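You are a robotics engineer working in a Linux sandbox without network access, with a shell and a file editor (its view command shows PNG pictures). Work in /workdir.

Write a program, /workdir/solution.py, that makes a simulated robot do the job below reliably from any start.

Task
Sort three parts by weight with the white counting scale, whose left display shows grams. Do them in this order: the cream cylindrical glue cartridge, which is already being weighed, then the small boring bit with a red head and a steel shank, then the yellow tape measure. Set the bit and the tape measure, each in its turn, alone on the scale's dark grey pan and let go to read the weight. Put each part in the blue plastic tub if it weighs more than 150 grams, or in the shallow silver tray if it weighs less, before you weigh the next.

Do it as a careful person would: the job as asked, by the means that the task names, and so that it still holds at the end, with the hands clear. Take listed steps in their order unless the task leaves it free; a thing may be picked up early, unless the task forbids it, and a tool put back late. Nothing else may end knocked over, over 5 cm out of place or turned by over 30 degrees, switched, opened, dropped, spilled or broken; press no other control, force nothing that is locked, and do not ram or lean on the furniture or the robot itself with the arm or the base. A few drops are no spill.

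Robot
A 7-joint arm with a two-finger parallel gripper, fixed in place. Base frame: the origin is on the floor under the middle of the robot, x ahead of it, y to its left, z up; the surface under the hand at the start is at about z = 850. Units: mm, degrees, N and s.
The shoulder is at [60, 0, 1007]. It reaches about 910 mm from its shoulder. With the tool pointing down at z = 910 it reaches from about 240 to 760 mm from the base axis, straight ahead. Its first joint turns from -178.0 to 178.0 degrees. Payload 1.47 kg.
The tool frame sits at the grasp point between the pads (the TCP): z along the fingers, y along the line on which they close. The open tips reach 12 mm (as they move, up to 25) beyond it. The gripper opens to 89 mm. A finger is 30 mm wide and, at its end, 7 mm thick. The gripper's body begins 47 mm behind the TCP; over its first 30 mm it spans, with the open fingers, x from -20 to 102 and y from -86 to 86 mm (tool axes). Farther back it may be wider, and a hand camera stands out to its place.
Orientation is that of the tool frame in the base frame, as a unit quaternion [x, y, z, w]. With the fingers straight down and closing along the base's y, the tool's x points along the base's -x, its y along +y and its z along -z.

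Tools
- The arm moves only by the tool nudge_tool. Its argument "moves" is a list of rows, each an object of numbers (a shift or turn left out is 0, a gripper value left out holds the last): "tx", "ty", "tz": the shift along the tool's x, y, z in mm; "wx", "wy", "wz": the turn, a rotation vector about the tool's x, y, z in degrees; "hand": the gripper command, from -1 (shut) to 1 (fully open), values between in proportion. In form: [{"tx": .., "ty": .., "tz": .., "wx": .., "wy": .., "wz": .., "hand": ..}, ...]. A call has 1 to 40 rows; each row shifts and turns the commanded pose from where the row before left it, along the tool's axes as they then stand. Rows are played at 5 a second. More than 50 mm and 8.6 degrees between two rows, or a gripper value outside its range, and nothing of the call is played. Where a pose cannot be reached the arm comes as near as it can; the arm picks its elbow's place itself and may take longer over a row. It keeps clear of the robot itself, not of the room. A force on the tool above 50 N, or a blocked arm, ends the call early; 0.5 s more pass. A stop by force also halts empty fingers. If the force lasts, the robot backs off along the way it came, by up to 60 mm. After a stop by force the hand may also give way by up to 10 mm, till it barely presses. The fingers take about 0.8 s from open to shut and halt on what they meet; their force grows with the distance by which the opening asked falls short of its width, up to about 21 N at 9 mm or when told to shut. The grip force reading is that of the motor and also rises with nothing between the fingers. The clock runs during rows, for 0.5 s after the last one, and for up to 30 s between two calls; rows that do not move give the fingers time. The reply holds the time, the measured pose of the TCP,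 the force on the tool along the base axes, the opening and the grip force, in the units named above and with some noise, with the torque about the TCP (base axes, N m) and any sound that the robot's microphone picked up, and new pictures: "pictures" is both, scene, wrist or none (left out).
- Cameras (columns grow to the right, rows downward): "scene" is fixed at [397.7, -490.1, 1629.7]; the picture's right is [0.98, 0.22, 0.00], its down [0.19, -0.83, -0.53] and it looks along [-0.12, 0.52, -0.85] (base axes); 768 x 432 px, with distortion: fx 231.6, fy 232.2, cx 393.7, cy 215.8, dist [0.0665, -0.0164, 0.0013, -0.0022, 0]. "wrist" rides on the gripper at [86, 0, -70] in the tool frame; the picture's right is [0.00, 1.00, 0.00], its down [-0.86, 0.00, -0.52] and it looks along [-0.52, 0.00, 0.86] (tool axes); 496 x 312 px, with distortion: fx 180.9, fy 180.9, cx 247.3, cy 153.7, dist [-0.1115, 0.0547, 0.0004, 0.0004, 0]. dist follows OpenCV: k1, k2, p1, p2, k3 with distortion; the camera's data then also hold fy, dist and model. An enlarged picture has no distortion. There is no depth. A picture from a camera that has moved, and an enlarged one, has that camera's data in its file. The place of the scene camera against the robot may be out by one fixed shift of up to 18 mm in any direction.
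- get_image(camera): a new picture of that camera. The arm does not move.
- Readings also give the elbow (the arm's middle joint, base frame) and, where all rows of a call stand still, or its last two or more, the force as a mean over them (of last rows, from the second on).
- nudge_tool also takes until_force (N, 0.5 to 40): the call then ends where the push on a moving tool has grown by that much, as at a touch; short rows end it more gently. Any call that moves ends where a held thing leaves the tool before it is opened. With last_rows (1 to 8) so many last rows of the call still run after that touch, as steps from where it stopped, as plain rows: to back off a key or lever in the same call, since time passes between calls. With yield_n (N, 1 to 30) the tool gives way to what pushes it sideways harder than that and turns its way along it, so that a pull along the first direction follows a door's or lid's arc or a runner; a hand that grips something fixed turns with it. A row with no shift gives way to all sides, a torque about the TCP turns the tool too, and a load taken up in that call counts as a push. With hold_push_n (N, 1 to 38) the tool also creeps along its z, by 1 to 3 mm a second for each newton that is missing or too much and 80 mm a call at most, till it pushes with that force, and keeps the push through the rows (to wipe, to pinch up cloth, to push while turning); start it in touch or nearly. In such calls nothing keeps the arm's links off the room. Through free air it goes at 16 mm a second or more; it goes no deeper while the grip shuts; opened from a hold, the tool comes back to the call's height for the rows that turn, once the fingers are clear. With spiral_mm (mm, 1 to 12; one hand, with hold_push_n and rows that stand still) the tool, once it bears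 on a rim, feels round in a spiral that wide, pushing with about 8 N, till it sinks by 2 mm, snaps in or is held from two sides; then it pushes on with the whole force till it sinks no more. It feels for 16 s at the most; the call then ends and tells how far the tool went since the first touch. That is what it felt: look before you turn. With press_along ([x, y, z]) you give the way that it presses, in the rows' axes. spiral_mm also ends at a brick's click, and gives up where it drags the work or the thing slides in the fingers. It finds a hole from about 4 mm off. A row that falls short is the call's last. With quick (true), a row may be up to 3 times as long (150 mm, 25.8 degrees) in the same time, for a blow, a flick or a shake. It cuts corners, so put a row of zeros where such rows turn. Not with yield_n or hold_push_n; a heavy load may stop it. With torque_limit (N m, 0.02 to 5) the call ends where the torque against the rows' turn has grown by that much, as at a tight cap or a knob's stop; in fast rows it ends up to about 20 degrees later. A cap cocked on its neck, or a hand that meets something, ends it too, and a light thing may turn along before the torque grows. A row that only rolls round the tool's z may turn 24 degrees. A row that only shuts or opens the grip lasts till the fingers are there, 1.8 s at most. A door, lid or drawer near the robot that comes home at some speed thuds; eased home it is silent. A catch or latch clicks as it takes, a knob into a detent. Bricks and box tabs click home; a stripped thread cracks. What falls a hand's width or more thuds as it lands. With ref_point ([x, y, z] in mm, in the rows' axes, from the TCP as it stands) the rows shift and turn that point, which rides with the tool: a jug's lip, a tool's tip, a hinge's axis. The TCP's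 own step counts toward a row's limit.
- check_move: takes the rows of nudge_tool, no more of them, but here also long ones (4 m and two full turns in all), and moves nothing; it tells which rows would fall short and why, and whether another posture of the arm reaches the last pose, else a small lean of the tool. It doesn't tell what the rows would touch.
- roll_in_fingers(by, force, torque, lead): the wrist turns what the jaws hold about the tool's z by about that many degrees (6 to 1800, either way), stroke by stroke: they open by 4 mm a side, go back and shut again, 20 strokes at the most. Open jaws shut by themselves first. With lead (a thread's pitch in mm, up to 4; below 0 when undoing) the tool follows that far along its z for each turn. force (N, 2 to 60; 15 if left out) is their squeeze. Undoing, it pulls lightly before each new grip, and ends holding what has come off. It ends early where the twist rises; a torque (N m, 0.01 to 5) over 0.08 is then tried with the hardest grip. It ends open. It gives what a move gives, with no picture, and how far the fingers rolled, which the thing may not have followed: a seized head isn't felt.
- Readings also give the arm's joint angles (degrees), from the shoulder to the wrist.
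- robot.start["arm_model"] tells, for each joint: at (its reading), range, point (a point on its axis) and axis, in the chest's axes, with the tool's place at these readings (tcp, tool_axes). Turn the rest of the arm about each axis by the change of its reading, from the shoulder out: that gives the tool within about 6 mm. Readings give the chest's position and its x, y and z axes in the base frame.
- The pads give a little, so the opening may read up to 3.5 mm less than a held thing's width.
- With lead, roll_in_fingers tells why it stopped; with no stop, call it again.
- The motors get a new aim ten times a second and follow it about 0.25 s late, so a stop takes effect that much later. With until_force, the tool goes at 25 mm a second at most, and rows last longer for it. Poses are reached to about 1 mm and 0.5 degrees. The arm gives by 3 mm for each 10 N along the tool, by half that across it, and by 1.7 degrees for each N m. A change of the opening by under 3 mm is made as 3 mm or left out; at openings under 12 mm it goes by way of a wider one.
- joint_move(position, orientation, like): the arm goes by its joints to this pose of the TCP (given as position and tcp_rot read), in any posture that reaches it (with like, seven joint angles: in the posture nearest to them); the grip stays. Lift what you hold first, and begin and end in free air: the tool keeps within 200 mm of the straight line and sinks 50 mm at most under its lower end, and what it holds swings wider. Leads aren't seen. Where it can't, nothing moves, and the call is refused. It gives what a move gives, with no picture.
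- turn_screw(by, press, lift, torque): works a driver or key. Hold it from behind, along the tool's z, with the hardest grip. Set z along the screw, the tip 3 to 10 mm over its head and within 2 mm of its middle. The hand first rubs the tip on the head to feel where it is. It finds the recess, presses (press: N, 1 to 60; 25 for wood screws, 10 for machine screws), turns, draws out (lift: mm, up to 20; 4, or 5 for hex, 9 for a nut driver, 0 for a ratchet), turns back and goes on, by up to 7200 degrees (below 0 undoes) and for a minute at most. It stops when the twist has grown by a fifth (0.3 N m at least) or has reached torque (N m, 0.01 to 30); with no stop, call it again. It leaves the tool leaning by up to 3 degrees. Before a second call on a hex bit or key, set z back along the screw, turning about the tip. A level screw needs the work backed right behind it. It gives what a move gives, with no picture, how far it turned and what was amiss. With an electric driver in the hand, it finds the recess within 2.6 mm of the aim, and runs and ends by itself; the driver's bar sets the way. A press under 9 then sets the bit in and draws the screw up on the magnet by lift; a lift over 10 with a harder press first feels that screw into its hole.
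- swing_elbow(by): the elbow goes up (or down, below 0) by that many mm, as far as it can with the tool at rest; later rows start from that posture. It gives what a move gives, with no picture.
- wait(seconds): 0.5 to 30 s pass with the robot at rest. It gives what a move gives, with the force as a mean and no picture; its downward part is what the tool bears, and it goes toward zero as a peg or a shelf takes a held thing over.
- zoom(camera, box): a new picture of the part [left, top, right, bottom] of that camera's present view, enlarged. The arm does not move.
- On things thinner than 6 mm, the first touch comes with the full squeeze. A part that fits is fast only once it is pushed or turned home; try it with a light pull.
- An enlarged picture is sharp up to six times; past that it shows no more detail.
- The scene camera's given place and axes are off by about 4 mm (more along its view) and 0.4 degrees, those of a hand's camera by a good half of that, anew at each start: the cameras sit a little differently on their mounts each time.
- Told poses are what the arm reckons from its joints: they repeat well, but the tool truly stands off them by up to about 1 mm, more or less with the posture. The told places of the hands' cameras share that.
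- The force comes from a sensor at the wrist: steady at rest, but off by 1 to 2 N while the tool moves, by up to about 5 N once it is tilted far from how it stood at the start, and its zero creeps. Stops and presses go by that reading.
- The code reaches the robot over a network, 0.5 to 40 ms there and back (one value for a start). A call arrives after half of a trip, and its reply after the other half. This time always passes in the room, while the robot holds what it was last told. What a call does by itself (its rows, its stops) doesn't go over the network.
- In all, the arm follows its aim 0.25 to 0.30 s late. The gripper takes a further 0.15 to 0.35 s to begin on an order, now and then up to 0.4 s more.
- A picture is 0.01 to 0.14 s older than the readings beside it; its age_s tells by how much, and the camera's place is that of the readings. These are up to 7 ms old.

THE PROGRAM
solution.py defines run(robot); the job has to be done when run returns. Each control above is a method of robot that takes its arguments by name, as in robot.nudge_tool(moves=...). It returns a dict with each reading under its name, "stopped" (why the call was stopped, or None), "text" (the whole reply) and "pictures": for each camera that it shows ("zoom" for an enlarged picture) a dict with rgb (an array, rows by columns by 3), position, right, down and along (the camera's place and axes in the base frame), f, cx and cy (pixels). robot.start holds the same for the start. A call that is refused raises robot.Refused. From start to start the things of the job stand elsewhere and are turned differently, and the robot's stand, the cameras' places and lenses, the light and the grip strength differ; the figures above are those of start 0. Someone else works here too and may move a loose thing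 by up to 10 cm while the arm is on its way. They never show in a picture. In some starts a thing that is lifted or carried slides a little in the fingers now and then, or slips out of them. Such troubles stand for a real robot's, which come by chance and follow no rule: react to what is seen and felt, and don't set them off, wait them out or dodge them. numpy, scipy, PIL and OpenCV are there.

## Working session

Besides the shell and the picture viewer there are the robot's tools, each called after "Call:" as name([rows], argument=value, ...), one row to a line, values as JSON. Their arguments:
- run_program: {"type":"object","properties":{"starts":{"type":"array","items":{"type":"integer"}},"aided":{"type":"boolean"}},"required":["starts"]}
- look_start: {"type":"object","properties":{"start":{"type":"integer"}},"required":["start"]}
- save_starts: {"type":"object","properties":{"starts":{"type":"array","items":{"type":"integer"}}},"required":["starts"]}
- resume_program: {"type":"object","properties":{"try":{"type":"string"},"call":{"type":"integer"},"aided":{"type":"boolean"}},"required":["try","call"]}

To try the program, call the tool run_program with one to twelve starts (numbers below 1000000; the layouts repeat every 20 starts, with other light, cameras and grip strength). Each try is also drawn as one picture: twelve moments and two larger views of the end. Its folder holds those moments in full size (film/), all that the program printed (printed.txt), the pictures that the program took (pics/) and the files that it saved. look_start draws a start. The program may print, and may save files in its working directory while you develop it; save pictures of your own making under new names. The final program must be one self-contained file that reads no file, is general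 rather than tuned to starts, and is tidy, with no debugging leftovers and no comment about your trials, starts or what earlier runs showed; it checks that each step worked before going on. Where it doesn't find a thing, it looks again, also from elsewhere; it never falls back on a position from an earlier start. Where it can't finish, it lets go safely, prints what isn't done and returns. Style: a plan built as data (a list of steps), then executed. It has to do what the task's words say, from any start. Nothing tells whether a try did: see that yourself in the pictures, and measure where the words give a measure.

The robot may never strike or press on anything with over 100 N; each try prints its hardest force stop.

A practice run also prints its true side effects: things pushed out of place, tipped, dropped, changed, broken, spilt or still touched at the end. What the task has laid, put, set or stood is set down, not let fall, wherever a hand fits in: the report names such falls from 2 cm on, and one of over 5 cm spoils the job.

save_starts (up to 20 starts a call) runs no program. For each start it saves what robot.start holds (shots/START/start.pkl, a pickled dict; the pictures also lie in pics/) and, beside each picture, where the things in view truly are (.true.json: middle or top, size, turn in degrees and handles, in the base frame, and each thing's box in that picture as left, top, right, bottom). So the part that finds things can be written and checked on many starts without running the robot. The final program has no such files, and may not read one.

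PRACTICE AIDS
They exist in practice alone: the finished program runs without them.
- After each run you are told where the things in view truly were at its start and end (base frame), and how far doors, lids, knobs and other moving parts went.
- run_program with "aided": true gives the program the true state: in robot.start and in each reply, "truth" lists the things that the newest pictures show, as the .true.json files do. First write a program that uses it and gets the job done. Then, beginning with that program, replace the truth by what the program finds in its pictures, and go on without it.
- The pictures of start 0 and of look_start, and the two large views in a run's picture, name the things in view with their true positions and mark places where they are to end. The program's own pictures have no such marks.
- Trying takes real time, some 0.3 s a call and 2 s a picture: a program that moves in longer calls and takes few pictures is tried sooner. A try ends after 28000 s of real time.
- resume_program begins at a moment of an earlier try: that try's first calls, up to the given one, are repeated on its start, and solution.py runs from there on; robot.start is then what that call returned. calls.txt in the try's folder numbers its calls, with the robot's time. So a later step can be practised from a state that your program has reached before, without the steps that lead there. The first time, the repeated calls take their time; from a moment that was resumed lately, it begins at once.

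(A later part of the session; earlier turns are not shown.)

```bash
cd /workdir; sed -n 1000,1487p dev/main.py
```

```text
        else:
            raise GiveUp("cannot find the " + " or the ".join(missing))
        self.mount = self.bench.calibrate(views)
        for view in views:
            self.bench.carve(view)
        for name in STANCES:
            self.note_part(name, views)

    def weigh(self, name):
        """Have the part lie free and wholly on the pan, and read its weight."""
        def attempt():
            self.locate(name)
            if not self.on_pan(name) or name in self.fallen:
                self.transfer(name, "scale")
                self.locate(name)
            if not self.on_pan(name):
                raise Setback("it is not on the pan")
            grams = self.read_scale()
            self.locate(name)
            if not self.on_pan(name) or grams == 0:
                raise Setback("it did not stay on the pan")
            self.grams[name] = grams
        self.persist(attempt)
        print(f"{name}: {self.grams[name]} g, for the {self.bin_for(name)}")

    def sort(self, name):
        """Put the part in the bin that its weight calls for, and see that it is there."""
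        def attempt():
            self.locate(name)
            if not self.in_bin(name) or name in self.fallen:
                self.transfer(name, self.bin_for(name))
            self.inspect(self.bin_for(name))
            self.locate(name)
            if not self.in_bin(name):
                raise Setback("it is not in its bin")
        self.persist(attempt)

    def confirm(self):
        """Look at every part once more, and put right any that has strayed."""
        for name in reversed(self.grams):
            self.sort(name)

    def finish(self):
        """Set down whatever is still held and take the hand clear."""
        try:
            self.recover()
            if self.survey_poses:
                self.travel(min(self.survey_poses, key=lambda pose: abs(pose.yaw - azimuth(self.arm.pose.position))))
        except (Setback, self.robot.Refused) as trouble:
            print(f"could not take the hand clear: {trouble}")

    # ---- judging

    def bin_for(self, name):
        return "tub" if self.grams[name] > LIMIT_GRAMS else "tray"

    def on_pan(self, name):
        """Whether the pan bears all of the part: none of it may lean on the housing."""
        part = self.bench.parts[name]
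        front = to_local(part.middle, self.bench.stations["scale"])[0] - part.stance.radius
        return self.bench.station_under(part.middle) == "scale" and front > HOUSING_END + 7

    def in_bin(self, name):
        part = self.bench.parts[name]
        return self.bench.station_under(part.middle) == self.bin_for(name) and part.pose[2] < BENCH_Z + 35

    def persist(self, attempt):
        for left in reversed(range(ATTEMPTS)):
            try:
                return attempt()
            except (Setback, self.robot.Refused) as trouble:
                print(f"trying again: {trouble}")
            try:
                self.recover()
                hand = self.arm.pose.position
                for name in ("tub", "tray"):
                    if np.linalg.norm((self.bench.stations[name][:3] - hand)[:2]) < 220:
                        self.inspect(name)
            except (Setback, self.robot.Refused) as trouble:
                print(f"while backing off: {trouble}")
            if left == 1 and self.fallen:
                print("not set down again after its fall: " + ", ".join(self.fallen))
                self.fallen.clear()
        raise GiveUp("too many failed attempts")

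    def recover(self):
        """End up empty-handed, with open fingers, above the things on the bench."""
        if self.load and self.gripping():
            self.put_back()
        if self.load:
            self.end_carry()
        self.arm.set_opening(self.arm.opening + RELEASE)
        self.withdraw()
        self.arm.rest(1.5)

    def put_back(self):
        """Lower the load where it was taken from, or else where it is."""
        try:
            self.travel(self.load.grip.hover)
        except Setback as trouble:
            print(f"cannot take the {self.load.name} back: {trouble}")
        self.lower(self.arm.pose.at_height(BENCH_Z))

    def withdraw(self):
        """Rise straight up until there is room to open the fingers fully."""
        if "scale" in self.bench.stations:
            self.arm.go(self.raised(self.arm.pose, self.bench.headroom(), hand_points(FULL_OPENING)), gently=True)
        self.arm.set_opening(FULL_OPENING)

    # ---- looking

    def view_of(self, picture):
        bodies = finger_blocks(self.arm.opening) + ([self.load.body] if self.load else [])
        return View(picture, self.wood["wrist"], [self.arm.pose.carry(body) for body in bodies]).remount(self.mount)

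    def look(self):
        view = self.view_of(self.robot.get_image(camera="wrist")["pictures"]["wrist"])
        if len(self.bench.stations) == len(STATIONS):
            self.bench.carve(view)
        return view

    def note_part(self, name, views):
        """Record where a part shows best in any one of the views; returns whether it shows at all."""
        sighting = best_of(self.bench.find_part(name, [view]) for view in views)
        if sighting:
            self.bench.parts[name] = sighting
        return sighting is not None

    def viewpoints(self, point, distance):
        """Hand poses that look at a point, first from above and then aslant."""
        headroom, points = self.bench.headroom(), self.moving_points()
        for twist, wanted in ((0, 25), (0, 55), (60, 45), (-60, 45)):
            for pitch in sorted(range(5, 70, 10), key=lambda p: abs(p - wanted - 1)):
                pose = HandPose(point, azimuth(point) + twist, pitch)
                slant = np.radians(pitch - CAMERA_LEAN + 10)
                camera = point - distance * (np.sin(slant) * heading(pose.yaw) - np.cos(slant) * UP)
                pose = self.raised(replace(pose, position=camera - CAMERA_IN_TOOL @ pose.axes), headroom, points)
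                if pose.in_reach() and pose.droop() > 0:
                    yield pose
                    break

    def look_round(self, point):
        """Look past a point from both sides, to learn how high its neighbours are; returns False if done before."""
        if any(np.linalg.norm(point - other) < 30 for other in self.looked_round):
            return False
        for side in (-1, 1):
            for pose in self.viewpoints(point + 230 * heading(azimuth(point) + 100 * side), 280):
                self.travel(pose)
                self.look()
                break
        self.looked_round.append(point)
        return True

    def inspect(self, name):
        """Find a bin afresh, first where it was last seen."""
        middle = self.bench.stations[name][:3] + UP * STATIONS[name].height
        for pose in [*self.viewpoints(middle, 330), *self.survey_poses]:
            self.travel(pose)
            if self.bench.find_station(name, [self.look()]):
                return
        raise Setback(f"the {name} is not to be seen")

    def locate(self, name, enough=0.55):
        """Find a part from close by: where it was last seen, else anywhere on the bench."""
        best = self.examine(name, enough) if name in self.bench.parts else None
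        for _ in range(2):
            if (best is None or best.match < 0.45) and self.search(name):
                best = best_of([best, self.examine(name, enough)])
        if best is None:
            raise Setback(f"the {name} is not to be seen")
        self.bench.parts[name] = best
        return best

    def examine(self, name, enough):
        """Look at a part's place from more and more sides, until its outline matches well enough."""
        views, sighting = [], None
        for pose in self.viewpoints(self.bench.parts[name].middle, 210):
            self.travel(pose)
            views.append(self.look())
            sighting = self.bench.find_part(name, views)
            if sighting and sighting.match > enough:
                break
        return sighting if sighting and views[0].pixel_size(sighting.middle) < 1.8 else None

    def search(self, name):
        """Look over the bench and into the bins until a part shows."""
        if self.note_part(name, [self.look()]):
            return True
        scene = View(self.robot.get_image(camera="scene")["pictures"]["scene"], self.wood["scene"])
        if self.note_part(name, [scene]):
            return True
        over_stations = [pose for station in self.bench.stations.values()
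                         for pose in self.viewpoints(station[:3], 380)]
        for pose in self.survey_poses + over_stations:
            self.travel(pose)
            if self.note_part(name, [self.look()]):
                return True
        self.bench.widen_search()
        return False

    def read_scale(self):
        """The grams on the left display, once two pictures in a row agree."""
        scale = self.bench.stations["scale"]
        window = to_base(GRAMS_WINDOW.mean(0), scale)
        headroom, points = self.bench.headroom(), self.moving_points()
        side = 1 if self.arm.pose.twist >= 0 else -1
        grid = to_base(np.linspace(GRAMS_WINDOW[[0, 3]], GRAMS_WINDOW[[1, 2]], 8).reshape(-1, 3), scale)
        stands = (115, 120, side), (115, 120, -side), (70, 150, side), (150, 100, -side), (70, 150, -side)
        for out, up, sign in stands:
            position = window + np.array([-out, -55 * sign, up]) @ frame(scale[3])
            twist = np.clip(wrap(scale[3] - azimuth(position)) + sign * 128, 5 - MAX_TWIST, MAX_TWIST - 5)
            pose = self.raised(HandPose(position, azimuth(position) + twist, 0), headroom, points)
            if not pose.in_reach():
                continue
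            self.travel(pose)
            camera, previous = self.look(), None
            pixels = camera.project(grid)
            box = np.clip([pixels.min(0) - 18, pixels.max(0) + 18], 0, camera.shape[::-1]).astype(int)
            for _ in range(4 if camera.sees(pixels).all() else 0):
                picture = self.robot.zoom(camera="wrist", box=box.ravel().tolist())["pictures"]["zoom"]
                ink = window_ink(Camera(picture), scale)
                grams = None if ink is None else read_number(ink)
                if grams is not None and grams == previous:
                    return grams
                previous = grams
                self.arm.rest()
        raise Setback("the display cannot be read")

    # ---- planning

    def moving_points(self):
        points = hand_points(self.arm.opening)
        return np.vstack([points, self.load.body]) if self.load else points

    @staticmethod
    def raised(pose, headroom, points, margin=25):
        """The pose, lifted as far as it takes to hover over what is below."""
        return pose.at_height(pose.position[2] + max(margin - headroom(pose.carry(points)), 0))

    def travel(self, goal):
        """Go to a pose, with the arm in its usual posture."""
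        if self.arm.wound_up and not self.load:
            self.straighten()
        self.arm.raise_elbow()
        self.arch_to(goal)

    def arch_to(self, goal):
        """Move in an arch that clears everything on the way and keeps the wrist bent."""
        start, headroom, points = self.arm.pose, self.bench.headroom(), self.moving_points()
        turn = wrap(azimuth(goal.position) - azimuth(start.position)) + goal.twist - start.twist
        shares = np.linspace(0, 1, 41)
        line = [HandPose(start.position + s * (goal.position - start.position), start.yaw + s * turn,
                         start.pitch + s * (goal.pitch - start.pitch)) for s in shares]
        needed = np.array([self.raised(pose, headroom, points).position[2] for pose in line])
        least_droop = min(start.droop(), goal.droop(), MIN_DROOP) - 3
        for index, pose in enumerate(line):
            while needed[index] < FREE_Z and pose.at_height(needed[index]).droop() < least_droop:
                needed[index] += 10
        arch = np.minimum(np.maximum.accumulate(needed), np.maximum.accumulate(needed[::-1])[::-1])
        path = [start]
        for pose, z in zip(line, arch):
            pose = pose.at_height(z)
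            while pose.stretch() > 644 and np.hypot(*(pose.position - SHOULDER)[:2]) > 300:
                pose = replace(pose, position=pose.position - 3 * heading(azimuth(pose.position)))
            path.append(pose)
        self.arm.follow(path + [goal], gently=self.load is not None)

    def straighten(self):
        """Bring the arm back to its usual posture, high above the bench."""
        angle = azimuth(self.arm.pose.position)
        above = HandPose(polar(angle, 420, FREE_Z), self.arm.pose.yaw, 40)
        try:
            self.arch_to(above)
        except Setback:
            if self.arm.pose.position[2] < FREE_Z - 80:
                raise
        self.arm.unwind(replace(above, yaw=angle))

    def pose_cost(self, pose, gap):
        cramp = 0.03 * max(25 - gap, 0) ** 2 + 6 * max(5 - gap, 0)
        strain = 0.02 * abs(pose.twist) + 0.7 * max(MIN_DROOP - pose.droop(), 0)
        return cramp + strain + 25 * sum(map(pose.resembles, self.blocked))

    def best_grip(self, name, target):
        """The grip that best suits both the part's place and the target."""
        part = self.bench.parts[name]
        clearance, headroom = self.bench.clearance(part.pose[2], name), self.bench.headroom()
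        open_hand, foot = hand_points(FULL_OPENING), part.pose[:3]
        ways = [(hold.penalty + 0.12 * pitch, hold, pitch)
                for plain in part.stance.holds for hold in plain.variants() for pitch in PITCHES]
        best, best_total = None, np.inf
        for penalty, hold, pitch in sorted(ways, key=lambda way: way[0]):
            if penalty >= best_total:
                break
            points, grips = closing_points(hold), []
            for yaw in [part.pose[3] + h for h in hold.headings] or azimuth(foot) + np.arange(-130, 131, 10):
                pose = hold.pose(foot, yaw, pitch)
                hover = self.raised(pose.at_height(foot[2] + part.stance.height + 45), headroom, open_hand)
                if pose.in_reach() and hover.in_reach():
                    askew = abs((yaw - part.pose[3] + 45) % 90 - 45) if hold.headings else 0
                    cost = penalty + 0.08 * askew + self.pose_cost(pose, clearance(pose.carry(points)))
                    grips.append(Visit(cost, hold, foot, pose, hover))
            grip = min(grips, key=lambda visit: visit.cost, default=None)
            landing = grip and grip.cost < best_total and self.best_landing(name, part.stance, grip, target)
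            if landing and grip.cost + landing.cost < best_total:
                best, best_total = grip, grip.cost + landing.cost
        if best is None:
            raise Setback(f"the {name} is out of reach")
        return best

    def best_landing(self, name, stance, grip, target, avoid=()):
        """The best way to set a gripped part down at a station, or None."""
        station, station_pose, hold = STATIONS[target], self.bench.stations[target], grip.hold
        clearance, headroom = self.bench.clearance(BENCH_Z + station.floor_height, name), self.bench.headroom()
        hand, body = hand_points(hold.width + RELEASE), stance.solid(0, 10)
        margin = min(stance.radius, 40) + (35 if target == "scale" else 8)
        x0, x1, y0, y1 = station.floor
        grid = [(x, y) for x in range(-100, 101, 10) for y in range(-60, 61, 20)
                if x0 + margin <= x <= x1 - margin and y0 + margin <= y <= y1 - margin]
        spots = to_base([(*point, station.floor_height) for point in grid], station_pose)
        strays = np.linalg.norm(np.array(grid)[:, None] - station.best_spots, axis=2).min(1)
        for spot in avoid:
            strays += 8 * np.maximum(stance.radius + 20 - np.linalg.norm(spots - spot, axis=1), 0)
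        own_gaps = clearance(spots[:, None] + body)
        options = []
        for twist in range(-90, 91, 15):
            local = hold.pose(np.zeros(3), azimuth(station_pose) + twist, grip.pose.pitch)
            gaps = np.minimum(own_gaps + 8, clearance(spots[:, None] + local.carry(hand)))
            for spot, gap, stray in zip(spots, gaps, strays):
                pose = replace(local, position=local.position + spot)
                options.append((self.pose_cost(pose, gap) + 0.1 * stray, spot, pose))
        for cost, spot, pose in sorted(options, key=lambda option: option[0]):
            if pose.in_reach():
                points = np.vstack([hand, (spot + stance.hanging(hold) - pose.position) @ pose.axes.T])
                over_rim = pose.at_height(pose.position[2] + station.height - station.floor_height + 30)
                hover = self.raised(over_rim, headroom, points)
                if hover.in_reach():
                    return Visit(cost, hold, spot, pose, hover)
        return None

    # ---- handling

    def transfer(self, name, target):
        """Move a located part to a station without tilting it."""
        self.pick(name, self.approach(name, target))
        self.place(target)

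    def approach(self, name, target):
        """Choose a grip, hover over the part, and see that this is still as it was found."""
        part = self.bench.parts[name]
        if part.match < SURE:
            part = self.locate(name, SURE)
        for _ in range(4):
            grip = self.best_grip(name, target)
            if grip.cost > TIGHT and self.look_round(part.middle):
                grip = self.best_grip(name, target)
            self.travel(grip.hover)
            seen = self.bench.find_part(name, [self.look()])
            if not (seen and seen.agrees(part)):
                # It has been moved, or something hides it from here.
                seen = self.locate(name, SURE)
                if not seen.agrees(part):
                    part = seen
                    continue
                self.travel(grip.hover)
            self.bench.parts[name] = best_of([part, seen])
            foot = self.bench.parts[name].pose[:3]
            pose = grip.hold.pose(foot, grip.pose.yaw, grip.pose.pitch)
            return Visit(grip.cost, grip.hold, foot, pose, pose.at_height(grip.hover.position[2]))
        raise Setback(f"the {name} does not stay put")

    def pick(self, name, grip):
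        """Go down round a part, grip it and lift it."""
        part = self.bench.parts[name]
        self.arm.set_opening(grip.hold.opening)
        self.arm.go(grip.hover, gently=True)
        self.blocked.append(grip.pose)
        if self.arm.feel(grip.pose, 5, 5) and self.arm.pose.position[2] > grip.pose.position[2] + 4:
            raise Setback("the fingers met something on the way down")
        self.arm.set_opening(0)
        # A part that lies askew turns in the fingers, to a width that is less certain.
        if self.arm.opening < 6 or abs(self.arm.opening - grip.hold.width) > (6 if part.match > SURE else 27):
            raise Setback(f"the fingers closed to {self.arm.opening} mm")
        self.load = Load(name, self.bench.parts.pop(name), grip, self.arm.opening)
        self.blocked.pop()
        self.carry(self.arm.go, grip.hover, gently=True)
        source = self.bench.station_under(grip.spot)
        if source in ("tub", "tray") and not self.still_there(source, if_hidden=True):
            self.blocked.append(grip.pose)
            raise Setback(f"the {source} came along")
        self.blocked.clear()

    def gripping(self):
        return self.arm.opening > 5 and abs(self.arm.opening - self.load.width) < 7

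    def end_carry(self):
        """Note that the load is somewhere under the hand, and whether it fell there."""
        below = self.arm.pose.position
        pose = np.array([*below[:2], self.bench.level_under(below), 0])
        self.bench.parts[self.load.name] = replace(self.load.part, pose=pose)
        if not self.gripping():
            print(f"the {self.load.name} fell out of the fingers")
            self.fallen.add(self.load.name)
        self.load = None

    def carry(self, move, *arguments, **options):
        """Make a move with the load, and check that it is still held."""
        try:
            move(*arguments, **options)
        finally:
            if not self.gripping():
                self.end_carry()
        if self.load is None:
            raise Setback("the part slipped out")

    def place(self, target):
        """Carry the load to a station, make sure that this still stands there, and set it down."""
        name, part, grip = self.load.name, self.load.part, self.load.grip
        tried, previous = [], 0.0
        for _ in range(ATTEMPTS):
            landing = self.best_landing(name, part.stance, grip, target, tried)
            if landing is None:
                raise Setback(f"the {target} is out of reach")
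            self.carry(self.travel, landing.hover)
            if target != "scale" and not self.still_there(target, if_hidden=False):
                self.carry(self.refind, target, grip.pose.pitch)
                continue
            self.carry(self.lower, landing.pose)
            # An early touch is an obstacle, unless it recurs elsewhere: then the part has slid down.
            shortfall = self.arm.pose.position[2] - landing.pose.position[2]
            slid = shortfall < max(part.stance.longest_slide(grip.hold), 40) + 6 and abs(shortfall - previous) < 4
            if shortfall < 14 or slid:
                break
            previous = shortfall
            tried.append(landing.spot)
            self.blocked.append(landing.pose)
            self.carry(self.arm.go, landing.hover, gently=True)
        else:
            raise Setback(f"the {name} cannot be set down")
        self.arm.set_opening(self.load.width + RELEASE)
        yaw = part.pose[3] + landing.pose.yaw - grip.pose.yaw
        self.bench.parts[name] = replace(part, pose=np.append(landing.spot, yaw))
        self.load = None
        self.fallen.discard(name)
        self.blocked.clear()
        self.withdraw()

    def still_there(self, name, if_hidden):
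        """Whether the bin's rim is where it is believed to be, or the given answer if too little of it shows."""
        view, station, before = self.look(), STATIONS[name], self.bench.stations[name]
        target = (view, signed_distance(view.colours[station.colour]), station.body, station.height - 5)
        pose, match, shown = fit(before, [target], 2)
        rim = to_base(station.body, pose) - to_base(station.body, before)
        return if_hidden if shown < 0.2 else match > 0.45 and np.linalg.norm(rim, axis=1).max() < 12

    def refind(self, name, pitch):
        """Find a bin again from higher up, without tilting the load."""
        middle = self.bench.stations[name]
        views = []
        for radius, twist in ((40, 0), (60, 60), (60, -60)):
            pose = HandPose(middle[:3] + UP * 250 - radius * heading(azimuth(middle)), azimuth(middle) + twist, pitch)
            while not pose.in_reach() and pose.stretch() > 400:
                pose = replace(pose, position=pose.position - 10 * heading(azimuth(middle)))
            self.travel(pose)
            views.append(self.look())
            if self.bench.find_station(name, views):
                return

    def lower(self, rest):
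        """Sink with the load until a surface bears it, which should be at the given pose."""
        touched = np.inf
        while self.arm.feel(rest.at_height(rest.position[2] - 25), 2.5, 3) and self.gripping():
            height = self.arm.pose.position[2]
            if height < rest.position[2] + 3 or height > touched - 1.5:
                return
            touched = height


def run(robot):
    job = Job(robot)
    for index, (action, part) in enumerate(PLAN):
        try:
            getattr(job, action)(*([part] if part else []))
        except (GiveUp, Setback, robot.Refused) as trouble:
            print(f"stopped: {trouble}")
            print("not done: " + ", ".join(f"{a} {p or ''}".strip() for a, p in PLAN[index:]))
            break
    job.finish()
```

```bash
cd /workdir; cat dev/mk.sh; cp dev/main.py dev/main_v6.py; bash dev/mk.sh; md5sum solution.py; tail -5 solution.py; cat dev/lg.sh
```

```text
#!/bin/sh
cd /workdir && cat dev/main.py dev/wrap.py > solution.py && python -c "import ast;ast.parse(open('solution.py').read())"
050ec8c5ffadfc4c9d34a334a1ff58ec  solution.py
    try: _run0(r)
    except BaseException:
        _log(_tb.format_exc()); raise
    finally:
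        _log("cpu", round(_tm.process_time() - t, 1)); _pk.dump(_REC, open("rec.pkl", "wb"))
#!/bin/sh
# brief log of a run
grep -v '^> \(note_parts\|placement\|best_grip\|still_there\|read_scale\)\|get_image\|zoom' /workdir/runs/$1/log.txt | sed 's/ rows=[0-9]*//; s/ uf=None//; s/nudge_tool/n/; s/; the commanded.*//' | cut -c1-${2:-170}
```

Call:
run_program(starts=[431,1107,1036,1112,1038,1075,1071,1003,1104,1113])

```text
start 431: the program ran to its end; ended at 478 s after 265 calls; force stops 0; side effects: none; picture: runs/030_start431/film.png
truly, at the start (base frame, mm): glue cartridge middle [648.0, 65.0, 966.0], turned -82.0 degrees; picking tub middle [620.0, -180.0, 885.0], turned -180.0 degrees; hinge boring bit middle [305.0, 557.0, 881.0], turned -94.0 degrees; scale pan top [640.0, 100.0, 936.0], turned -90.0 degrees; drip tray middle [435.0, -454.0, 870.0], turned -48.0 degrees; tape measure middle [342.0, -144.0, 867.0], turned -118.0 degrees; tare button middle [440.0, 190.0, 944.0], slid to -0.0 (shut 0.0, open 4.0); print button middle [554.0, 415.0, 931.0], slid to -0.0 (shut 0.0, open 4.0)
truly, at the end (base frame, mm): glue cartridge middle [671.0, -178.0, 884.0], turned -102.0 degrees; picking tub middle [620.0, -180.0, 885.0], turned -180.0 degrees; hinge boring bit middle [422.0, -437.0, 866.0], turned 32.0 degrees; scale pan top [640.0, 100.0, 936.0], turned -90.0 degrees; drip tray middle [435.0, -454.0, 870.0], turned -48.0 degrees; tape measure middle [570.0, -179.0, 871.0], turned -126.0 degrees; piece weight dial middle [388.0, 0.0, 895.0], turned to -0.0 degrees (shut -60.0, open 60.0); scale pan middle [640.0, 100.0, 930.0], slid to -0.0 (shut -2.0, open 8.0); counting scale middle [600.0, 100.0, 894.0], turned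 -90.0 degrees; tare button middle [440.0, 190.0, 944.0], slid to -0.0 (shut 0.0, open 4.0)
truly, parts that move: tare button slides from 0 (shut) to 4 (open) mm: -0 at the start, -0 to -0 on the way, -0 at the end; print button slides from 0 (shut) to 4 (open) mm: -0 at the start, -0 to -0 on the way, -0 at the end; piece weight dial turns from -60 (shut) to 60 (open) degrees: -0 at the start, -0 to -0 on the way, -0 at the end; scale pan slides from -2 (shut) to 8 (open) mm: 0.2 at the start, -0 to 0.2 on the way, -0 at the end; printer lid turns from 0 (shut) to 95 (open) degrees: -0 at the start, -0 to -0 on the way, -0 at the end; third bottom third small parts cabinet drawer slides from 0 (shut) to 125 (open) mm: 0 at the start, 0 to 0 on the way, 0 at the end; third bottom right small parts cabinet drawer slides from 0 (shut) to 125 (open) mm: 0 at the start, 0 to 0 on the way, 0 at the end; repair wax stick drawer slides from 0 (shut) to 440 (open) mm: 0 at the start, 0 to 0 on the way, 0 at the end
glue cartridge: 197 g, for the tub
the boring bit fell out of the fingers
trying again: stopped in row 8: the held thing left the tool; the commanded pose is now the measured one
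boring bit: 90 g, for the tray
the boring bit fell out of the fingers
trying again: stopped in row 7: the held thing left the tool; the commanded pose is now the measured one
the boring bit fell out of the fingers
trying again: stopped in row 5: the held thing left the tool; the commanded pose is now the measured one
the boring bit fell out of the fingers
trying again: stopped in row 6: the held thing left the tool; the commanded pose is now the measured one
tape measure: 200 g, for the tub

start 1107: the program crashed; ended at 15 s after 11 calls; force stops 0; side effects: none; picture: runs/030_start1107/film.png
truly, at the start (base frame, mm): glue cartridge middle [719.0, 187.0, 966.0], turned 71.0 degrees; picking tub middle [670.0, -180.0, 885.0], turned -180.0 degrees; hinge boring bit middle [414.0, 109.0, 881.0], turned -2.0 degrees; scale pan top [690.0, 100.0, 936.0], turned -90.0 degrees; drip tray middle [595.0, -451.0, 870.0], turned 85.0 degrees; tape measure middle [491.0, -113.0, 867.0], turned 0.0 degrees; piece weight dial middle [438.0, 0.0, 895.0], turned to -0.0 degrees (shut -60.0, open 60.0); scale pan middle [690.0, 100.0, 930.0], slid to 0.2 (shut -2.0, open 8.0); tare button middle [490.0, 190.0, 944.0], slid to -0.0 (shut 0.0, open 4.0); counting scale middle [650.0, 100.0, 894.0], turned -90.0 degrees
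truly, at the end (base frame, mm): glue cartridge middle [719.0, 187.0, 966.0], turned 71.0 degrees; picking tub middle [670.0, -180.0, 885.0], turned -180.0 degrees; hinge boring bit middle [414.0, 109.0, 881.0], turned -2.0 degrees; scale pan top [690.0, 100.0, 936.0], turned -90.0 degrees; drip tray middle [595.0, -451.0, 870.0], turned 85.0 degrees; tape measure middle [491.0, -113.0, 867.0], turned 0.0 degrees; piece weight dial middle [438.0, 0.0, 895.0], turned to -0.0 degrees (shut -60.0, open 60.0); tare button middle [490.0, 190.0, 944.0], slid to -0.0 (shut 0.0, open 4.0); scale pan middle [690.0, 100.0, 930.0], slid to 0.2 (shut -2.0, open 8.0); counting scale middle [650.0, 100.0, 894.0], turned -90.0 degrees
truly, parts that move: piece weight dial turns from -60 (shut) to 60 (open) degrees: -0 at the start, -0 to -0 on the way, -0 at the end; scale pan slides from -2 (shut) to 8 (open) mm: 0.2 at the start, 0.2 to 0.2 on the way, 0.2 at the end; tare button slides from 0 (shut) to 4 (open) mm: -0 at the start, -0 to -0 on the way, -0 at the end
stopped: the arm fell short
not done: survey, weigh glue cartridge, sort glue cartridge, weigh boring bit, sort boring bit, weigh tape measure, sort tape measure, confirm
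Traceback (most recent call last):
  File "solution.py", line 1551, in run
    try: _run0(r)
         ~~~~~^^^
  File "solution.py", line 1487, in run
    job.finish()
    ~~~~~~~~~~^^
  File "solution.py", line 1520, in f
    r = f0(self, *a, **k)
  File "solution.py", line 1047, in finish
    self.travel(min(self.survey_poses, key=lambda pose: abs(pose.yaw - azimuth(self.arm.pose.position))))
    ~~~~~~~~~~~^^^^^^^^^^^^^^^^^^^^^^^^^^^^^^^^^^^^^^^^^^^^^^^^^^^^^^^^^^^^^^^^^^^^^^^^^^^^^^^^^^^^^^^^^^
  File "solution.py", line 1242, in travel
    self.straighten()
    ~~~~~~~~~~~~~~~^^
  File "solution.py", line 1520, in f
    r = f0(self, *a, **k)
  File "solution.py", line 1272, in straighten
    self.arch_to(above)
    ~~~~~~~~~~~~^^^^^^^
  File "solution.py", line 1248, in arch_to
    start, headroom, points = self.arm.pose, self.bench.headroom(), self.moving_points()
                                             ~~~~~~~~~~~~~~~~~~~^^
  File "solution.py", line 858, in headroom
    heights = cv2.dilate(self.heights(), disc(5))
                         ~~~~~~~~~~~~^^
  File "solution.py", line 835, in heights
    solids = [(None, to_base(body, self.stations["scale"])) for body in (TARE_BUTTON, DIAL)]
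                                   ~~~~~~~~~~~~~^^^^^^^^^
KeyError: 'scale'

start 1036: the program ran to its end; ended at 329 s after 182 calls; force stops 0; side effects: none; picture: runs/030_start1036/film.png
truly, at the start (base frame, mm): glue cartridge middle [570.0, 164.0, 966.0], turned -154.0 degrees; picking tub middle [670.0, -130.0, 885.0], turned 180.0 degrees; hinge boring bit middle [569.0, 341.0, 881.0], turned -113.0 degrees; scale pan top [690.0, 150.0, 936.0], turned -90.0 degrees; drip tray middle [577.0, -609.0, 870.0], turned 34.0 degrees; tape measure middle [364.0, -217.0, 867.0], turned 145.0 degrees; piece weight dial middle [438.0, 50.0, 895.0], turned to -0.0 degrees (shut -60.0, open 60.0); tare button middle [490.0, 240.0, 944.0], slid to -0.0 (shut 0.0, open 4.0)
truly, at the end (base frame, mm): glue cartridge middle [621.0, -130.0, 884.0], turned 161.0 degrees; picking tub middle [670.0, -130.0, 885.0], turned 180.0 degrees; hinge boring bit middle [578.0, -609.0, 885.0], turned 103.0 degrees; scale pan top [690.0, 150.0, 936.0], turned -90.0 degrees; drip tray middle [577.0, -609.0, 870.0], turned 34.0 degrees; tape measure middle [709.0, -131.0, 871.0], turned 137.0 degrees; piece weight dial middle [438.0, 50.0, 895.0], turned to -0.0 degrees (shut -60.0, open 60.0); tare button middle [490.0, 240.0, 944.0], slid to -0.0 (shut 0.0, open 4.0); scale pan middle [690.0, 150.0, 930.0], slid to -0.0 (shut -2.0, open 8.0); counting scale middle [650.0, 150.0, 894.0], turned -90.0 degrees
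truly, parts that move: piece weight dial turns from -60 (shut) to 60 (open) degrees: -0 at the start, -0 to -0 on the way, -0 at the end; tare button slides from 0 (shut) to 4 (open) mm: -0 at the start, -0 to -0 on the way, -0 at the end; scale pan slides from -2 (shut) to 8 (open) mm: 0.2 at the start, -0 to 0.2 on the way, -0 at the end; print button slides from 0 (shut) to 4 (open) mm: -0 at the start, -0 to -0 on the way, -0 at the end; printer lid turns from 0 (shut) to 95 (open) degrees: -0 at the start, -0 to -0 on the way, -0 at the end; third bottom third small parts cabinet drawer slides from 0 (shut) to 125 (open) mm: 0 at the start, 0 to 0 on the way, 0 at the end; third bottom right small parts cabinet drawer slides from 0 (shut) to 125 (open) mm: 0 at the start, 0 to 0 on the way, 0 at the end; third bottom second small parts cabinet drawer slides from 0 (shut) to 125 (open) mm: 0 at the start, 0 to 0 on the way, 0 at the end
glue cartridge: 200 g, for the tub
boring bit: 90 g, for the tray
tape measure: 200 g, for the tub

start 1112: the program ran to its end; ended at 392 s after 210 calls; force stops 0; side effects: none; picture: runs/030_start1112/film.png
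truly, at the start (base frame, mm): glue cartridge middle [652.0, 249.0, 966.0], turned -105.0 degrees; picking tub middle [615.0, -250.0, 885.0], turned -75.0 degrees; hinge boring bit middle [573.0, 394.0, 881.0], turned 68.0 degrees; scale pan top [640.0, 150.0, 936.0], turned -90.0 degrees; drip tray middle [527.0, -540.0, 870.0], turned -130.0 degrees; tape measure middle [434.0, -224.0, 867.0], turned 102.0 degrees; tare button middle [440.0, 240.0, 944.0], slid to -0.0 (shut 0.0, open 4.0); piece weight dial middle [388.0, 50.0, 895.0], turned to -0.0 degrees (shut -60.0, open 60.0)
truly, at the end (base frame, mm): glue cartridge middle [628.0, -296.0, 884.0], turned -179.0 degrees; picking tub middle [615.0, -250.0, 885.0], turned -75.0 degrees; hinge boring bit middle [529.0, -540.0, 885.0], turned -13.0 degrees; scale pan top [640.0, 150.0, 936.0], turned -90.0 degrees; drip tray middle [527.0, -540.0, 870.0], turned -130.0 degrees; tape measure middle [606.0, -215.0, 871.0], turned 153.0 degrees; piece weight dial middle [388.0, 50.0, 895.0], turned to -0.0 degrees (shut -60.0, open 60.0)
truly, parts that move: tare button slides from 0 (shut) to 4 (open) mm: -0 at the start, -0 to -0 on the way, -0 at the end; piece weight dial turns from -60 (shut) to 60 (open) degrees: -0 at the start, -0 to -0 on the way, -0 at the end; scale pan slides from -2 (shut) to 8 (open) mm: 0.2 at the start, -0 to 0.2 on the way, -0 at the end; print button slides from 0 (shut) to 4 (open) mm: -0 at the start, -0 to -0 on the way, -0 at the end; printer lid turns from 0 (shut) to 95 (open) degrees: -0 at the start, -0 to -0 on the way, -0 at the end; repair wax stick drawer slides from 0 (shut) to 440 (open) mm: 0 at the start, 0 to 0 on the way, 0 at the end; third bottom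 third small parts cabinet drawer slides from 0 (shut) to 125 (open) mm: 0 at the start, 0 to 0 on the way, 0 at the end
glue cartridge: 197 g, for the tub
boring bit: 90 g, for the tray
the tape measure fell out of the fingers
trying again: stopped in row 5: the held thing left the tool; the commanded pose is now the measured one
tape measure: 200 g, for the tub

start 1038: the program ran to its end; ended at 287 s after 155 calls; force stops 0; side effects: none; picture: runs/030_start1038/film.png
truly, at the start (base frame, mm): glue cartridge middle [737.0, 190.0, 966.0], turned -24.0 degrees; picking tub middle [670.0, -180.0, 885.0], turned -180.0 degrees; hinge boring bit middle [422.0, 500.0, 881.0], turned -102.0 degrees; scale pan top [690.0, 100.0, 936.0], turned -90.0 degrees; drip tray middle [646.0, -543.0, 870.0], turned -105.0 degrees; tape measure middle [419.0, -211.0, 867.0], turned 83.0 degrees; tare button middle [490.0, 190.0, 944.0], slid to -0.0 (shut 0.0, open 4.0)
truly, at the end (base frame, mm): glue cartridge middle [621.0, -178.0, 884.0], turned -64.0 degrees; picking tub middle [670.0, -180.0, 885.0], turned -180.0 degrees; hinge boring bit middle [647.0, -544.0, 885.0], turned 162.0 degrees; scale pan top [690.0, 100.0, 936.0], turned -90.0 degrees; drip tray middle [646.0, -543.0, 870.0], turned -105.0 degrees; tape measure middle [722.0, -179.0, 871.0], turned 87.0 degrees; piece weight dial middle [438.0, 0.0, 895.0], turned to -0.0 degrees (shut -60.0, open 60.0); tare button middle [490.0, 190.0, 944.0], slid to -0.0 (shut 0.0, open 4.0); scale pan middle [690.0, 100.0, 930.0], slid to -0.0 (shut -2.0, open 8.0); counting scale middle [650.0, 100.0, 894.0], turned -90.0 degrees
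truly, parts that move: tare button slides from 0 (shut) to 4 (open) mm: -0 at the start, -0 to -0 on the way, -0 at the end; piece weight dial turns from -60 (shut) to 60 (open) degrees: -0 at the start, -0 to -0 on the way, -0 at the end; scale pan slides from -2 (shut) to 8 (open) mm: 0.2 at the start, -0 to 0.2 on the way, -0 at the end; print button slides from 0 (shut) to 4 (open) mm: -0 at the start, -0 to -0 on the way, -0 at the end; printer lid turns from 0 (shut) to 95 (open) degrees: -0 at the start, -0 to -0 on the way, -0 at the end; third bottom second small parts cabinet drawer slides from 0 (shut) to 125 (open) mm: 0 at the start, 0 to 0 on the way, 0 at the end; third bottom third small parts cabinet drawer slides from 0 (shut) to 125 (open) mm: 0 at the start, 0 to 0 on the way, 0 at the end; third bottom right small parts cabinet drawer slides from 0 (shut) to 125 (open) mm: 0 at the start, 0 to 0 on the way, 0 at the end
glue cartridge: 197 g, for the tub
boring bit: 90 g, for the tray
tape measure: 200 g, for the tub

start 1075: the program ran to its end; ended at 320 s after 176 calls; force stops 0; side effects: none; picture: runs/030_start1075/film.png
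truly, at the start (base frame, mm): glue cartridge middle [549.0, 5.0, 967.0], turned 157.0 degrees; picking tub middle [670.0, -180.0, 885.0], turned -180.0 degrees; hinge boring bit middle [385.0, 465.0, 881.0], turned 36.0 degrees; scale pan top [690.0, 100.0, 936.0], turned -90.0 degrees; drip tray middle [463.0, -611.0, 870.0], turned 169.0 degrees; tape measure middle [398.0, -198.0, 867.0], turned 60.0 degrees; tare button middle [490.0, 190.0, 944.0], slid to -0.0 (shut 0.0, open 4.0); print button middle [604.0, 415.0, 931.0], slid to -0.0 (shut 0.0, open 4.0); piece weight dial middle [438.0, 0.0, 895.0], turned to -0.0 degrees (shut -60.0, open 60.0); counting scale middle [650.0, 100.0, 894.0], turned -90.0 degrees; scale pan middle [690.0, 100.0, 930.0], slid to 0.1 (shut -2.0, open 8.0); printer lid middle [719.0, 470.0, 966.0], turned to -0.0 degrees (shut 0.0, open 95.0)
truly, at the end (base frame, mm): glue cartridge middle [622.0, -179.0, 884.0], turned 131.0 degrees; picking tub middle [670.0, -180.0, 885.0], turned -180.0 degrees; hinge boring bit middle [432.0, -605.0, 885.0], turned -83.0 degrees; scale pan top [690.0, 100.0, 936.0], turned -90.0 degrees; drip tray middle [463.0, -611.0, 870.0], turned 169.0 degrees; tape measure middle [722.0, -179.0, 871.0], turned 86.0 degrees; piece weight dial middle [438.0, 0.0, 895.0], turned to -0.0 degrees (shut -60.0, open 60.0)
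truly, parts that move: tare button slides from 0 (shut) to 4 (open) mm: -0 at the start, -0 to -0 on the way, -0 at the end; print button slides from 0 (shut) to 4 (open) mm: -0 at the start, -0 to -0 on the way, -0 at the end; piece weight dial turns from -60 (shut) to 60 (open) degrees: -0 at the start, -0 to -0 on the way, -0 at the end; scale pan slides from -2 (shut) to 8 (open) mm: 0.1 at the start, -0 to 0.2 on the way, -0 at the end; printer lid turns from 0 (shut) to 95 (open) degrees: -0 at the start, -0 to -0 on the way, -0 at the end; third bottom third small parts cabinet drawer slides from 0 (shut) to 125 (open) mm: 0 at the start, 0 to 0 on the way, 0 at the end; third bottom right small parts cabinet drawer slides from 0 (shut) to 125 (open) mm: 0 at the start, 0 to 0 on the way, 0 at the end; gauge plunger slides from 0 (shut) to 45 (open) mm: -0 at the start, -0 to -0 on the way, -0 at the end
glue cartridge: 200 g, for the tub
boring bit: 90 g, for the tray
the tape measure fell out of the fingers
trying again: stopped in row 7: the held thing left the tool; the commanded pose is now the measured one
tape measure: 200 g, for the tub

start 1071: the program ran to its end; ended at 308 s after 172 calls; force stops 0; side effects: none; picture: runs/030_start1071/film.png
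truly, at the start (base frame, mm): glue cartridge middle [648.0, 65.0, 966.0], turned -82.0 degrees; picking tub middle [620.0, -180.0, 885.0], turned -180.0 degrees; hinge boring bit middle [305.0, 557.0, 881.0], turned -94.0 degrees; scale pan top [640.0, 100.0, 936.0], turned -90.0 degrees; drip tray middle [435.0, -454.0, 870.0], turned -48.0 degrees; tape measure middle [342.0, -144.0, 867.0], turned -118.0 degrees; tare button middle [440.0, 190.0, 944.0], slid to -0.0 (shut 0.0, open 4.0); print button middle [554.0, 415.0, 931.0], slid to -0.0 (shut 0.0, open 4.0); piece weight dial middle [388.0, 0.0, 895.0], turned to -0.0 degrees (shut -60.0, open 60.0); scale pan middle [640.0, 100.0, 930.0], slid to 0.2 (shut -2.0, open 8.0); counting scale middle [600.0, 100.0, 894.0], turned -90.0 degrees; printer lid middle [669.0, 470.0, 966.0], turned to -0.0 degrees (shut 0.0, open 95.0); label printer middle [630.0, 470.0, 901.0], turned -90.0 degrees
truly, at the end (base frame, mm): glue cartridge middle [570.0, -178.0, 884.0], turned -105.0 degrees; picking tub middle [620.0, -180.0, 885.0], turned -180.0 degrees; hinge boring bit middle [437.0, -454.0, 885.0], turned 163.0 degrees; scale pan top [640.0, 100.0, 936.0], turned -90.0 degrees; drip tray middle [435.0, -454.0, 870.0], turned -48.0 degrees; tape measure middle [663.0, -177.0, 871.0], turned -50.0 degrees; piece weight dial middle [388.0, 0.0, 895.0], turned to -0.0 degrees (shut -60.0, open 60.0); scale pan middle [640.0, 100.0, 930.0], slid to -0.0 (shut -2.0, open 8.0); tare button middle [440.0, 190.0, 944.0], slid to -0.0 (shut 0.0, open 4.0); counting scale middle [600.0, 100.0, 894.0], turned -90.0 degrees
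truly, parts that move: tare button slides from 0 (shut) to 4 (open) mm: -0 at the start, -0 to -0 on the way, -0 at the end; print button slides from 0 (shut) to 4 (open) mm: -0 at the start, -0 to -0 on the way, -0 at the end; piece weight dial turns from -60 (shut) to 60 (open) degrees: -0 at the start, -0 to -0 on the way, -0 at the end; scale pan slides from -2 (shut) to 8 (open) mm: 0.2 at the start, -0 to 0.2 on the way, -0 at the end; printer lid turns from 0 (shut) to 95 (open) degrees: -0 at the start, -0 to -0 on the way, -0 at the end; third bottom third small parts cabinet drawer slides from 0 (shut) to 125 (open) mm: 0 at the start, 0 to 0 on the way, 0 at the end; third bottom second small parts cabinet drawer slides from 0 (shut) to 125 (open) mm: 0 at the start, 0 to 0 on the way, 0 at the end; gauge plunger slides from 0 (shut) to 45 (open) mm: -0 at the start, -0 to -0 on the way, -0 at the end
glue cartridge: 197 g, for the tub
boring bit: 90 g, for the tray
the boring bit fell out of the fingers
trying again: stopped in row 7: the held thing left the tool; the commanded pose is now the measured one
tape measure: 200 g, for the tub

start 1003: the program ran to its end; ended at 283 s after 152 calls; force stops 0; side effects: none; picture: runs/030_start1003/film.png
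truly, at the start (base frame, mm): glue cartridge middle [692.0, 232.0, 966.0], turned -167.0 degrees; picking tub middle [720.0, -130.0, 885.0], turned -180.0 degrees; hinge boring bit middle [469.0, 433.0, 881.0], turned -89.0 degrees; scale pan top [740.0, 150.0, 936.0], turned -90.0 degrees; drip tray middle [607.0, -365.0, 870.0], turned -152.0 degrees; tape measure middle [435.0, -50.0, 867.0], turned 85.0 degrees; piece weight dial middle [488.0, 50.0, 895.0], turned to -0.0 degrees (shut -60.0, open 60.0)
truly, at the end (base frame, mm): glue cartridge middle [670.0, -130.0, 884.0], turned 146.0 degrees; picking tub middle [720.0, -130.0, 885.0], turned -180.0 degrees; hinge boring bit middle [609.0, -365.0, 885.0], turned -170.0 degrees; scale pan top [740.0, 150.0, 936.0], turned -90.0 degrees; drip tray middle [607.0, -365.0, 870.0], turned -152.0 degrees; tape measure middle [761.0, -130.0, 871.0], turned 47.0 degrees; piece weight dial middle [488.0, 50.0, 895.0], turned to -0.0 degrees (shut -60.0, open 60.0); tare button middle [540.0, 240.0, 944.0], slid to -0.0 (shut 0.0, open 4.0); scale pan middle [740.0, 150.0, 930.0], slid to -0.0 (shut -2.0, open 8.0); counting scale middle [700.0, 150.0, 894.0], turned -90.0 degrees
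truly, parts that move: piece weight dial turns from -60 (shut) to 60 (open) degrees: -0 at the start, -0 to -0 on the way, -0 at the end; tare button slides from 0 (shut) to 4 (open) mm: -0 at the start, -0 to -0 on the way, -0 at the end; scale pan slides from -2 (shut) to 8 (open) mm: 0.2 at the start, -0 to 0.2 on the way, -0 at the end; print button slides from 0 (shut) to 4 (open) mm: -0 at the start, -0 to -0 on the way, -0 at the end; printer lid turns from 0 (shut) to 95 (open) degrees: -0 at the start, -0 to -0 on the way, -0 at the end; repair wax stick drawer slides from 0 (shut) to 440 (open) mm: 0 at the start, 0 to 0 on the way, 0 at the end; third bottom right small parts cabinet drawer slides from 0 (shut) to 125 (open) mm: 0 at the start, 0 to 0 on the way, 0 at the end
glue cartridge: 197 g, for the tub
boring bit: 90 g, for the tray
tape measure: 200 g, for the tub

start 1104: the program ran to its end; ended at 295 s after 159 calls; force stops 0; side effects: none; picture: runs/030_start1104/film.png
truly, at the start (base frame, mm): glue cartridge middle [660.0, 63.0, 966.0], turned -50.0 degrees; picking tub middle [670.0, -230.0, 885.0], turned -180.0 degrees; hinge boring bit middle [459.0, 223.0, 881.0], turned 100.0 degrees; scale pan top [690.0, 50.0, 936.0], turned -90.0 degrees; drip tray middle [437.0, -649.0, 870.0], turned -129.0 degrees; tape measure middle [382.0, -308.0, 867.0], turned 118.0 degrees; piece weight dial middle [438.0, -50.0, 895.0], turned to -0.0 degrees (shut -60.0, open 60.0)
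truly, at the end (base frame, mm): glue cartridge middle [620.0, -233.0, 884.0], turned -77.0 degrees; picking tub middle [670.0, -230.0, 885.0], turned -180.0 degrees; hinge boring bit middle [437.0, -654.0, 885.0], turned -50.0 degrees; scale pan top [690.0, 50.0, 936.0], turned -90.0 degrees; drip tray middle [437.0, -649.0, 870.0], turned -129.0 degrees; tape measure middle [719.0, -233.0, 871.0], turned 144.0 degrees; piece weight dial middle [438.0, -50.0, 895.0], turned to -0.0 degrees (shut -60.0, open 60.0); tare button middle [490.0, 140.0, 944.0], slid to -0.0 (shut 0.0, open 4.0); counting scale middle [650.0, 50.0, 894.0], turned -90.0 degrees; scale pan middle [690.0, 50.0, 930.0], slid to -0.0 (shut -2.0, open 8.0)
truly, parts that move: piece weight dial turns from -60 (shut) to 60 (open) degrees: -0 at the start, -0 to -0 on the way, -0 at the end; tare button slides from 0 (shut) to 4 (open) mm: -0 at the start, -0 to -0 on the way, -0 at the end; scale pan slides from -2 (shut) to 8 (open) mm: 0.2 at the start, -0 to 0.2 on the way, -0 at the end; print button slides from 0 (shut) to 4 (open) mm: -0 at the start, -0 to -0 on the way, -0 at the end; printer lid turns from 0 (shut) to 95 (open) degrees: -0 at the start, -0 to -0 on the way, -0 at the end; third bottom third small parts cabinet drawer slides from 0 (shut) to 125 (open) mm: 0 at the start, 0 to 0 on the way, 0 at the end; third bottom right small parts cabinet drawer slides from 0 (shut) to 125 (open) mm: 0 at the start, 0 to 0 on the way, 0 at the end
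glue cartridge: 197 g, for the tub
boring bit: 90 g, for the tray
tape measure: 200 g, for the tub

start 1113: the program ran to its end; ended at 303 s after 160 calls; force stops 0; side effects: none; picture: runs/030_start1113/film.png
truly, at the start (base frame, mm): glue cartridge middle [528.0, 694.0, 966.0], turned -55.0 degrees; picking tub middle [641.0, 180.0, 885.0], turned 35.0 degrees; hinge boring bit middle [32.0, 713.0, 881.0], turned -100.0 degrees; scale pan top [453.0, 594.0, 936.0], turned -45.0 degrees; drip tray middle [856.0, 0.0, 870.0], turned 63.0 degrees; tape measure middle [345.0, 272.0, 867.0], turned 112.0 degrees; piece weight dial middle [345.0, 345.0, 895.0], turned to -0.0 degrees (shut -60.0, open 60.0); tare button middle [247.0, 516.0, 944.0], slid to -0.0 (shut 0.0, open 4.0)
truly, at the end (base frame, mm): glue cartridge middle [671.0, 227.0, 884.0], turned -34.0 degrees; picking tub middle [641.0, 180.0, 885.0], turned 35.0 degrees; hinge boring bit middle [857.0, 0.0, 885.0], turned -162.0 degrees; scale pan top [453.0, 594.0, 936.0], turned -45.0 degrees; drip tray middle [856.0, 0.0, 870.0], turned 63.0 degrees; tape measure middle [608.0, 158.0, 871.0], turned 76.0 degrees; piece weight dial middle [345.0, 345.0, 895.0], turned to -0.0 degrees (shut -60.0, open 60.0)
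truly, parts that move: piece weight dial turns from -60 (shut) to 60 (open) degrees: -0 at the start, -0 to -0 on the way, -0 at the end; tare button slides from 0 (shut) to 4 (open) mm: -0 at the start, -0 to -0 on the way, -0 at the end; scale pan slides from -2 (shut) to 8 (open) mm: 0.2 at the start, -0 to 0.2 on the way, -0 at the end; print button slides from 0 (shut) to 4 (open) mm: -0 at the start, -0 to -0 on the way, -0 at the end; third bottom third small parts cabinet drawer slides from 0 (shut) to 125 (open) mm: 0 at the start, 0 to 0 on the way, 0 at the end; third bottom second small parts cabinet drawer slides from 0 (shut) to 125 (open) mm: 0 at the start, 0 to 0 on the way, 0 at the end; third bottom right small parts cabinet drawer slides from 0 (shut) to 125 (open) mm: 0 at the start, 0 to 0 on the way, 0 at the end; printer lid turns from 0 (shut) to 95 (open) degrees: -0 at the start, -0 to -0 on the way, -0 at the end
glue cartridge: 197 g, for the tub
boring bit: 90 g, for the tray
tape measure: 200 g, for the tub
```

```bash
cd /workdir; cat runs/030_start1107/log.txt | cut -c1-260; cat runs/030_start1107/calls.txt | cut -c1-200; ls runs/030_start1107 runs/030_start1107/pics
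```

```text
> survey 
   #1 joint_move rows=0 uf=None t=4.1 p=[ 274.6 -361.  1189.6] w=88.8 F=[-0.2  0.2 -0.1] j=[-58, -39, -1, 131, -1, 48, 1]  
   #2 nudge_tool rows=5 uf=None t=5.7 p=[ 274.4 -361.3 1190.1] w=88.8 F=[-0. -0.  0.] j=[-58, -39, -1, 131, -1, 47, 1]  
   #3 get_image
   #4 nudge_tool rows=8 uf=None t=7.9 p=[ 388.4 -262.8 1190.2] w=88.8 F=[-0.2 -0.  -0. ] j=[-45, -39, 4, 131, 5, 48, -3]  
   #5 get_image
   #6 nudge_tool rows=8 uf=None t=10.2 p=[ 459.  -128.3 1190.3] w=88.8 F=[-0.2  0.1 -0. ] j=[-43, -41, 17, 131, 21, 50, -16]  
   #7 get_image
   #8 nudge_tool rows=8 uf=None t=11.5 p=[ 462.1 -106.  1190.5] w=88.8 F=[-0.3  0.  -0.1] j=[-51, -44, 23, 130, 31, 54, -23]  
PRINT stopped: the arm fell short
PRINT not done: survey, weigh glue cartridge, sort glue cartridge, weigh boring bit, sort boring bit, weigh tape measure, sort tape measure, confirm
> finish 
> recover 
   #9 nudge_tool rows=1 uf=None t=12.2 p=[ 462.2 -106.  1190.2] w=88.8 F=[-0.3 -0.1  0. ] j=[-51, -44, 23, 130, 31, 54, -23]  
   #10 nudge_tool rows=1 uf=None t=13.0 p=[ 462.2 -106.  1190.3] w=88.8 F=[-0.3 -0.1  0. ] j=[-51, -44, 23, 130, 31, 54, -23]  
   #11 wait rows=0 uf=None t=15.1 p=[ 462.2 -106.  1190.3] w=88.8 F=[-0.3 -0.1  0. ] j=[-51, -44, 23, 130, 31, 54, -23]  
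> straighten 
Traceback (most recent call last):
  File "solution.py", line 1551, in run
    try: _run0(r)
         ~~~~~^^^
  File "solution.py", line 1487, in run
    job.finish()
    ~~~~~~~~~~^^
  File "solution.py", line 1520, in f
    r = f0(self, *a, **k)
  File "solution.py", line 1047, in finish
    self.travel(min(self.survey_poses, key=lambda pose: abs(pose.yaw - azimuth(self.arm.pose.position))))
    ~~~~~~~~~~~^^^^^^^^^^^^^^^^^^^^^^^^^^^^^^^^^^^^^^^^^^^^^^^^^^^^^^^^^^^^^^^^^^^^^^^^^^^^^^^^^^^^^^^^^^
  File "solution.py", line 1242, in travel
    self.straighten()
    ~~~~~~~~~~~~~~~^^
  File "solution.py", line 1520, in f
    r = f0(self, *a, **k)
  File "solution.py", line 1272, in straighten
    self.arch_to(above)
    ~~~~~~~~~~~~^^^^^^^
  File "solution.py", line 1248, in arch_to
    start, headroom, points = self.arm.pose, self.bench.headroom(), self.moving_points()
                                             ~~~~~~~~~~~~~~~~~~~^^
  File "solution.py", line 858, in headroom
    heights = cv2.dilate(self.heights(), disc(5))
                         ~~~~~~~~~~~~^^
  File "solution.py", line 835, in heights
    solids = [(None, to_base(body, self.stations["scale"])) for body in (TARE_BUTTON, DIAL)]
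                                   ~~~~~~~~~~~~~^^^^^^^^^
KeyError: 'scale'

cpu 0.3
1 4.1 s joint_move
2 5.7 s nudge_tool
3 5.7 s get_image
4 7.9 s nudge_tool
5 8.0 s get_image
6 10.2 s nudge_tool
7 10.2 s get_image
8 11.5 s nudge_tool
9 12.2 s nudge_tool
10 13.0 s nudge_tool
11 15.1 s wait
runs/030_start1107:
calls.txt
film
film.png
log.txt
pics
printed.txt
rec.pkl
solution.py

runs/030_start1107/pics:
000_scene.json
000_scene.png
000_wrist.json
000_wrist.png
004_wrist.json
004_wrist.png
006_wrist.json
006_wrist.png
008_wrist.json
008_wrist.png
```

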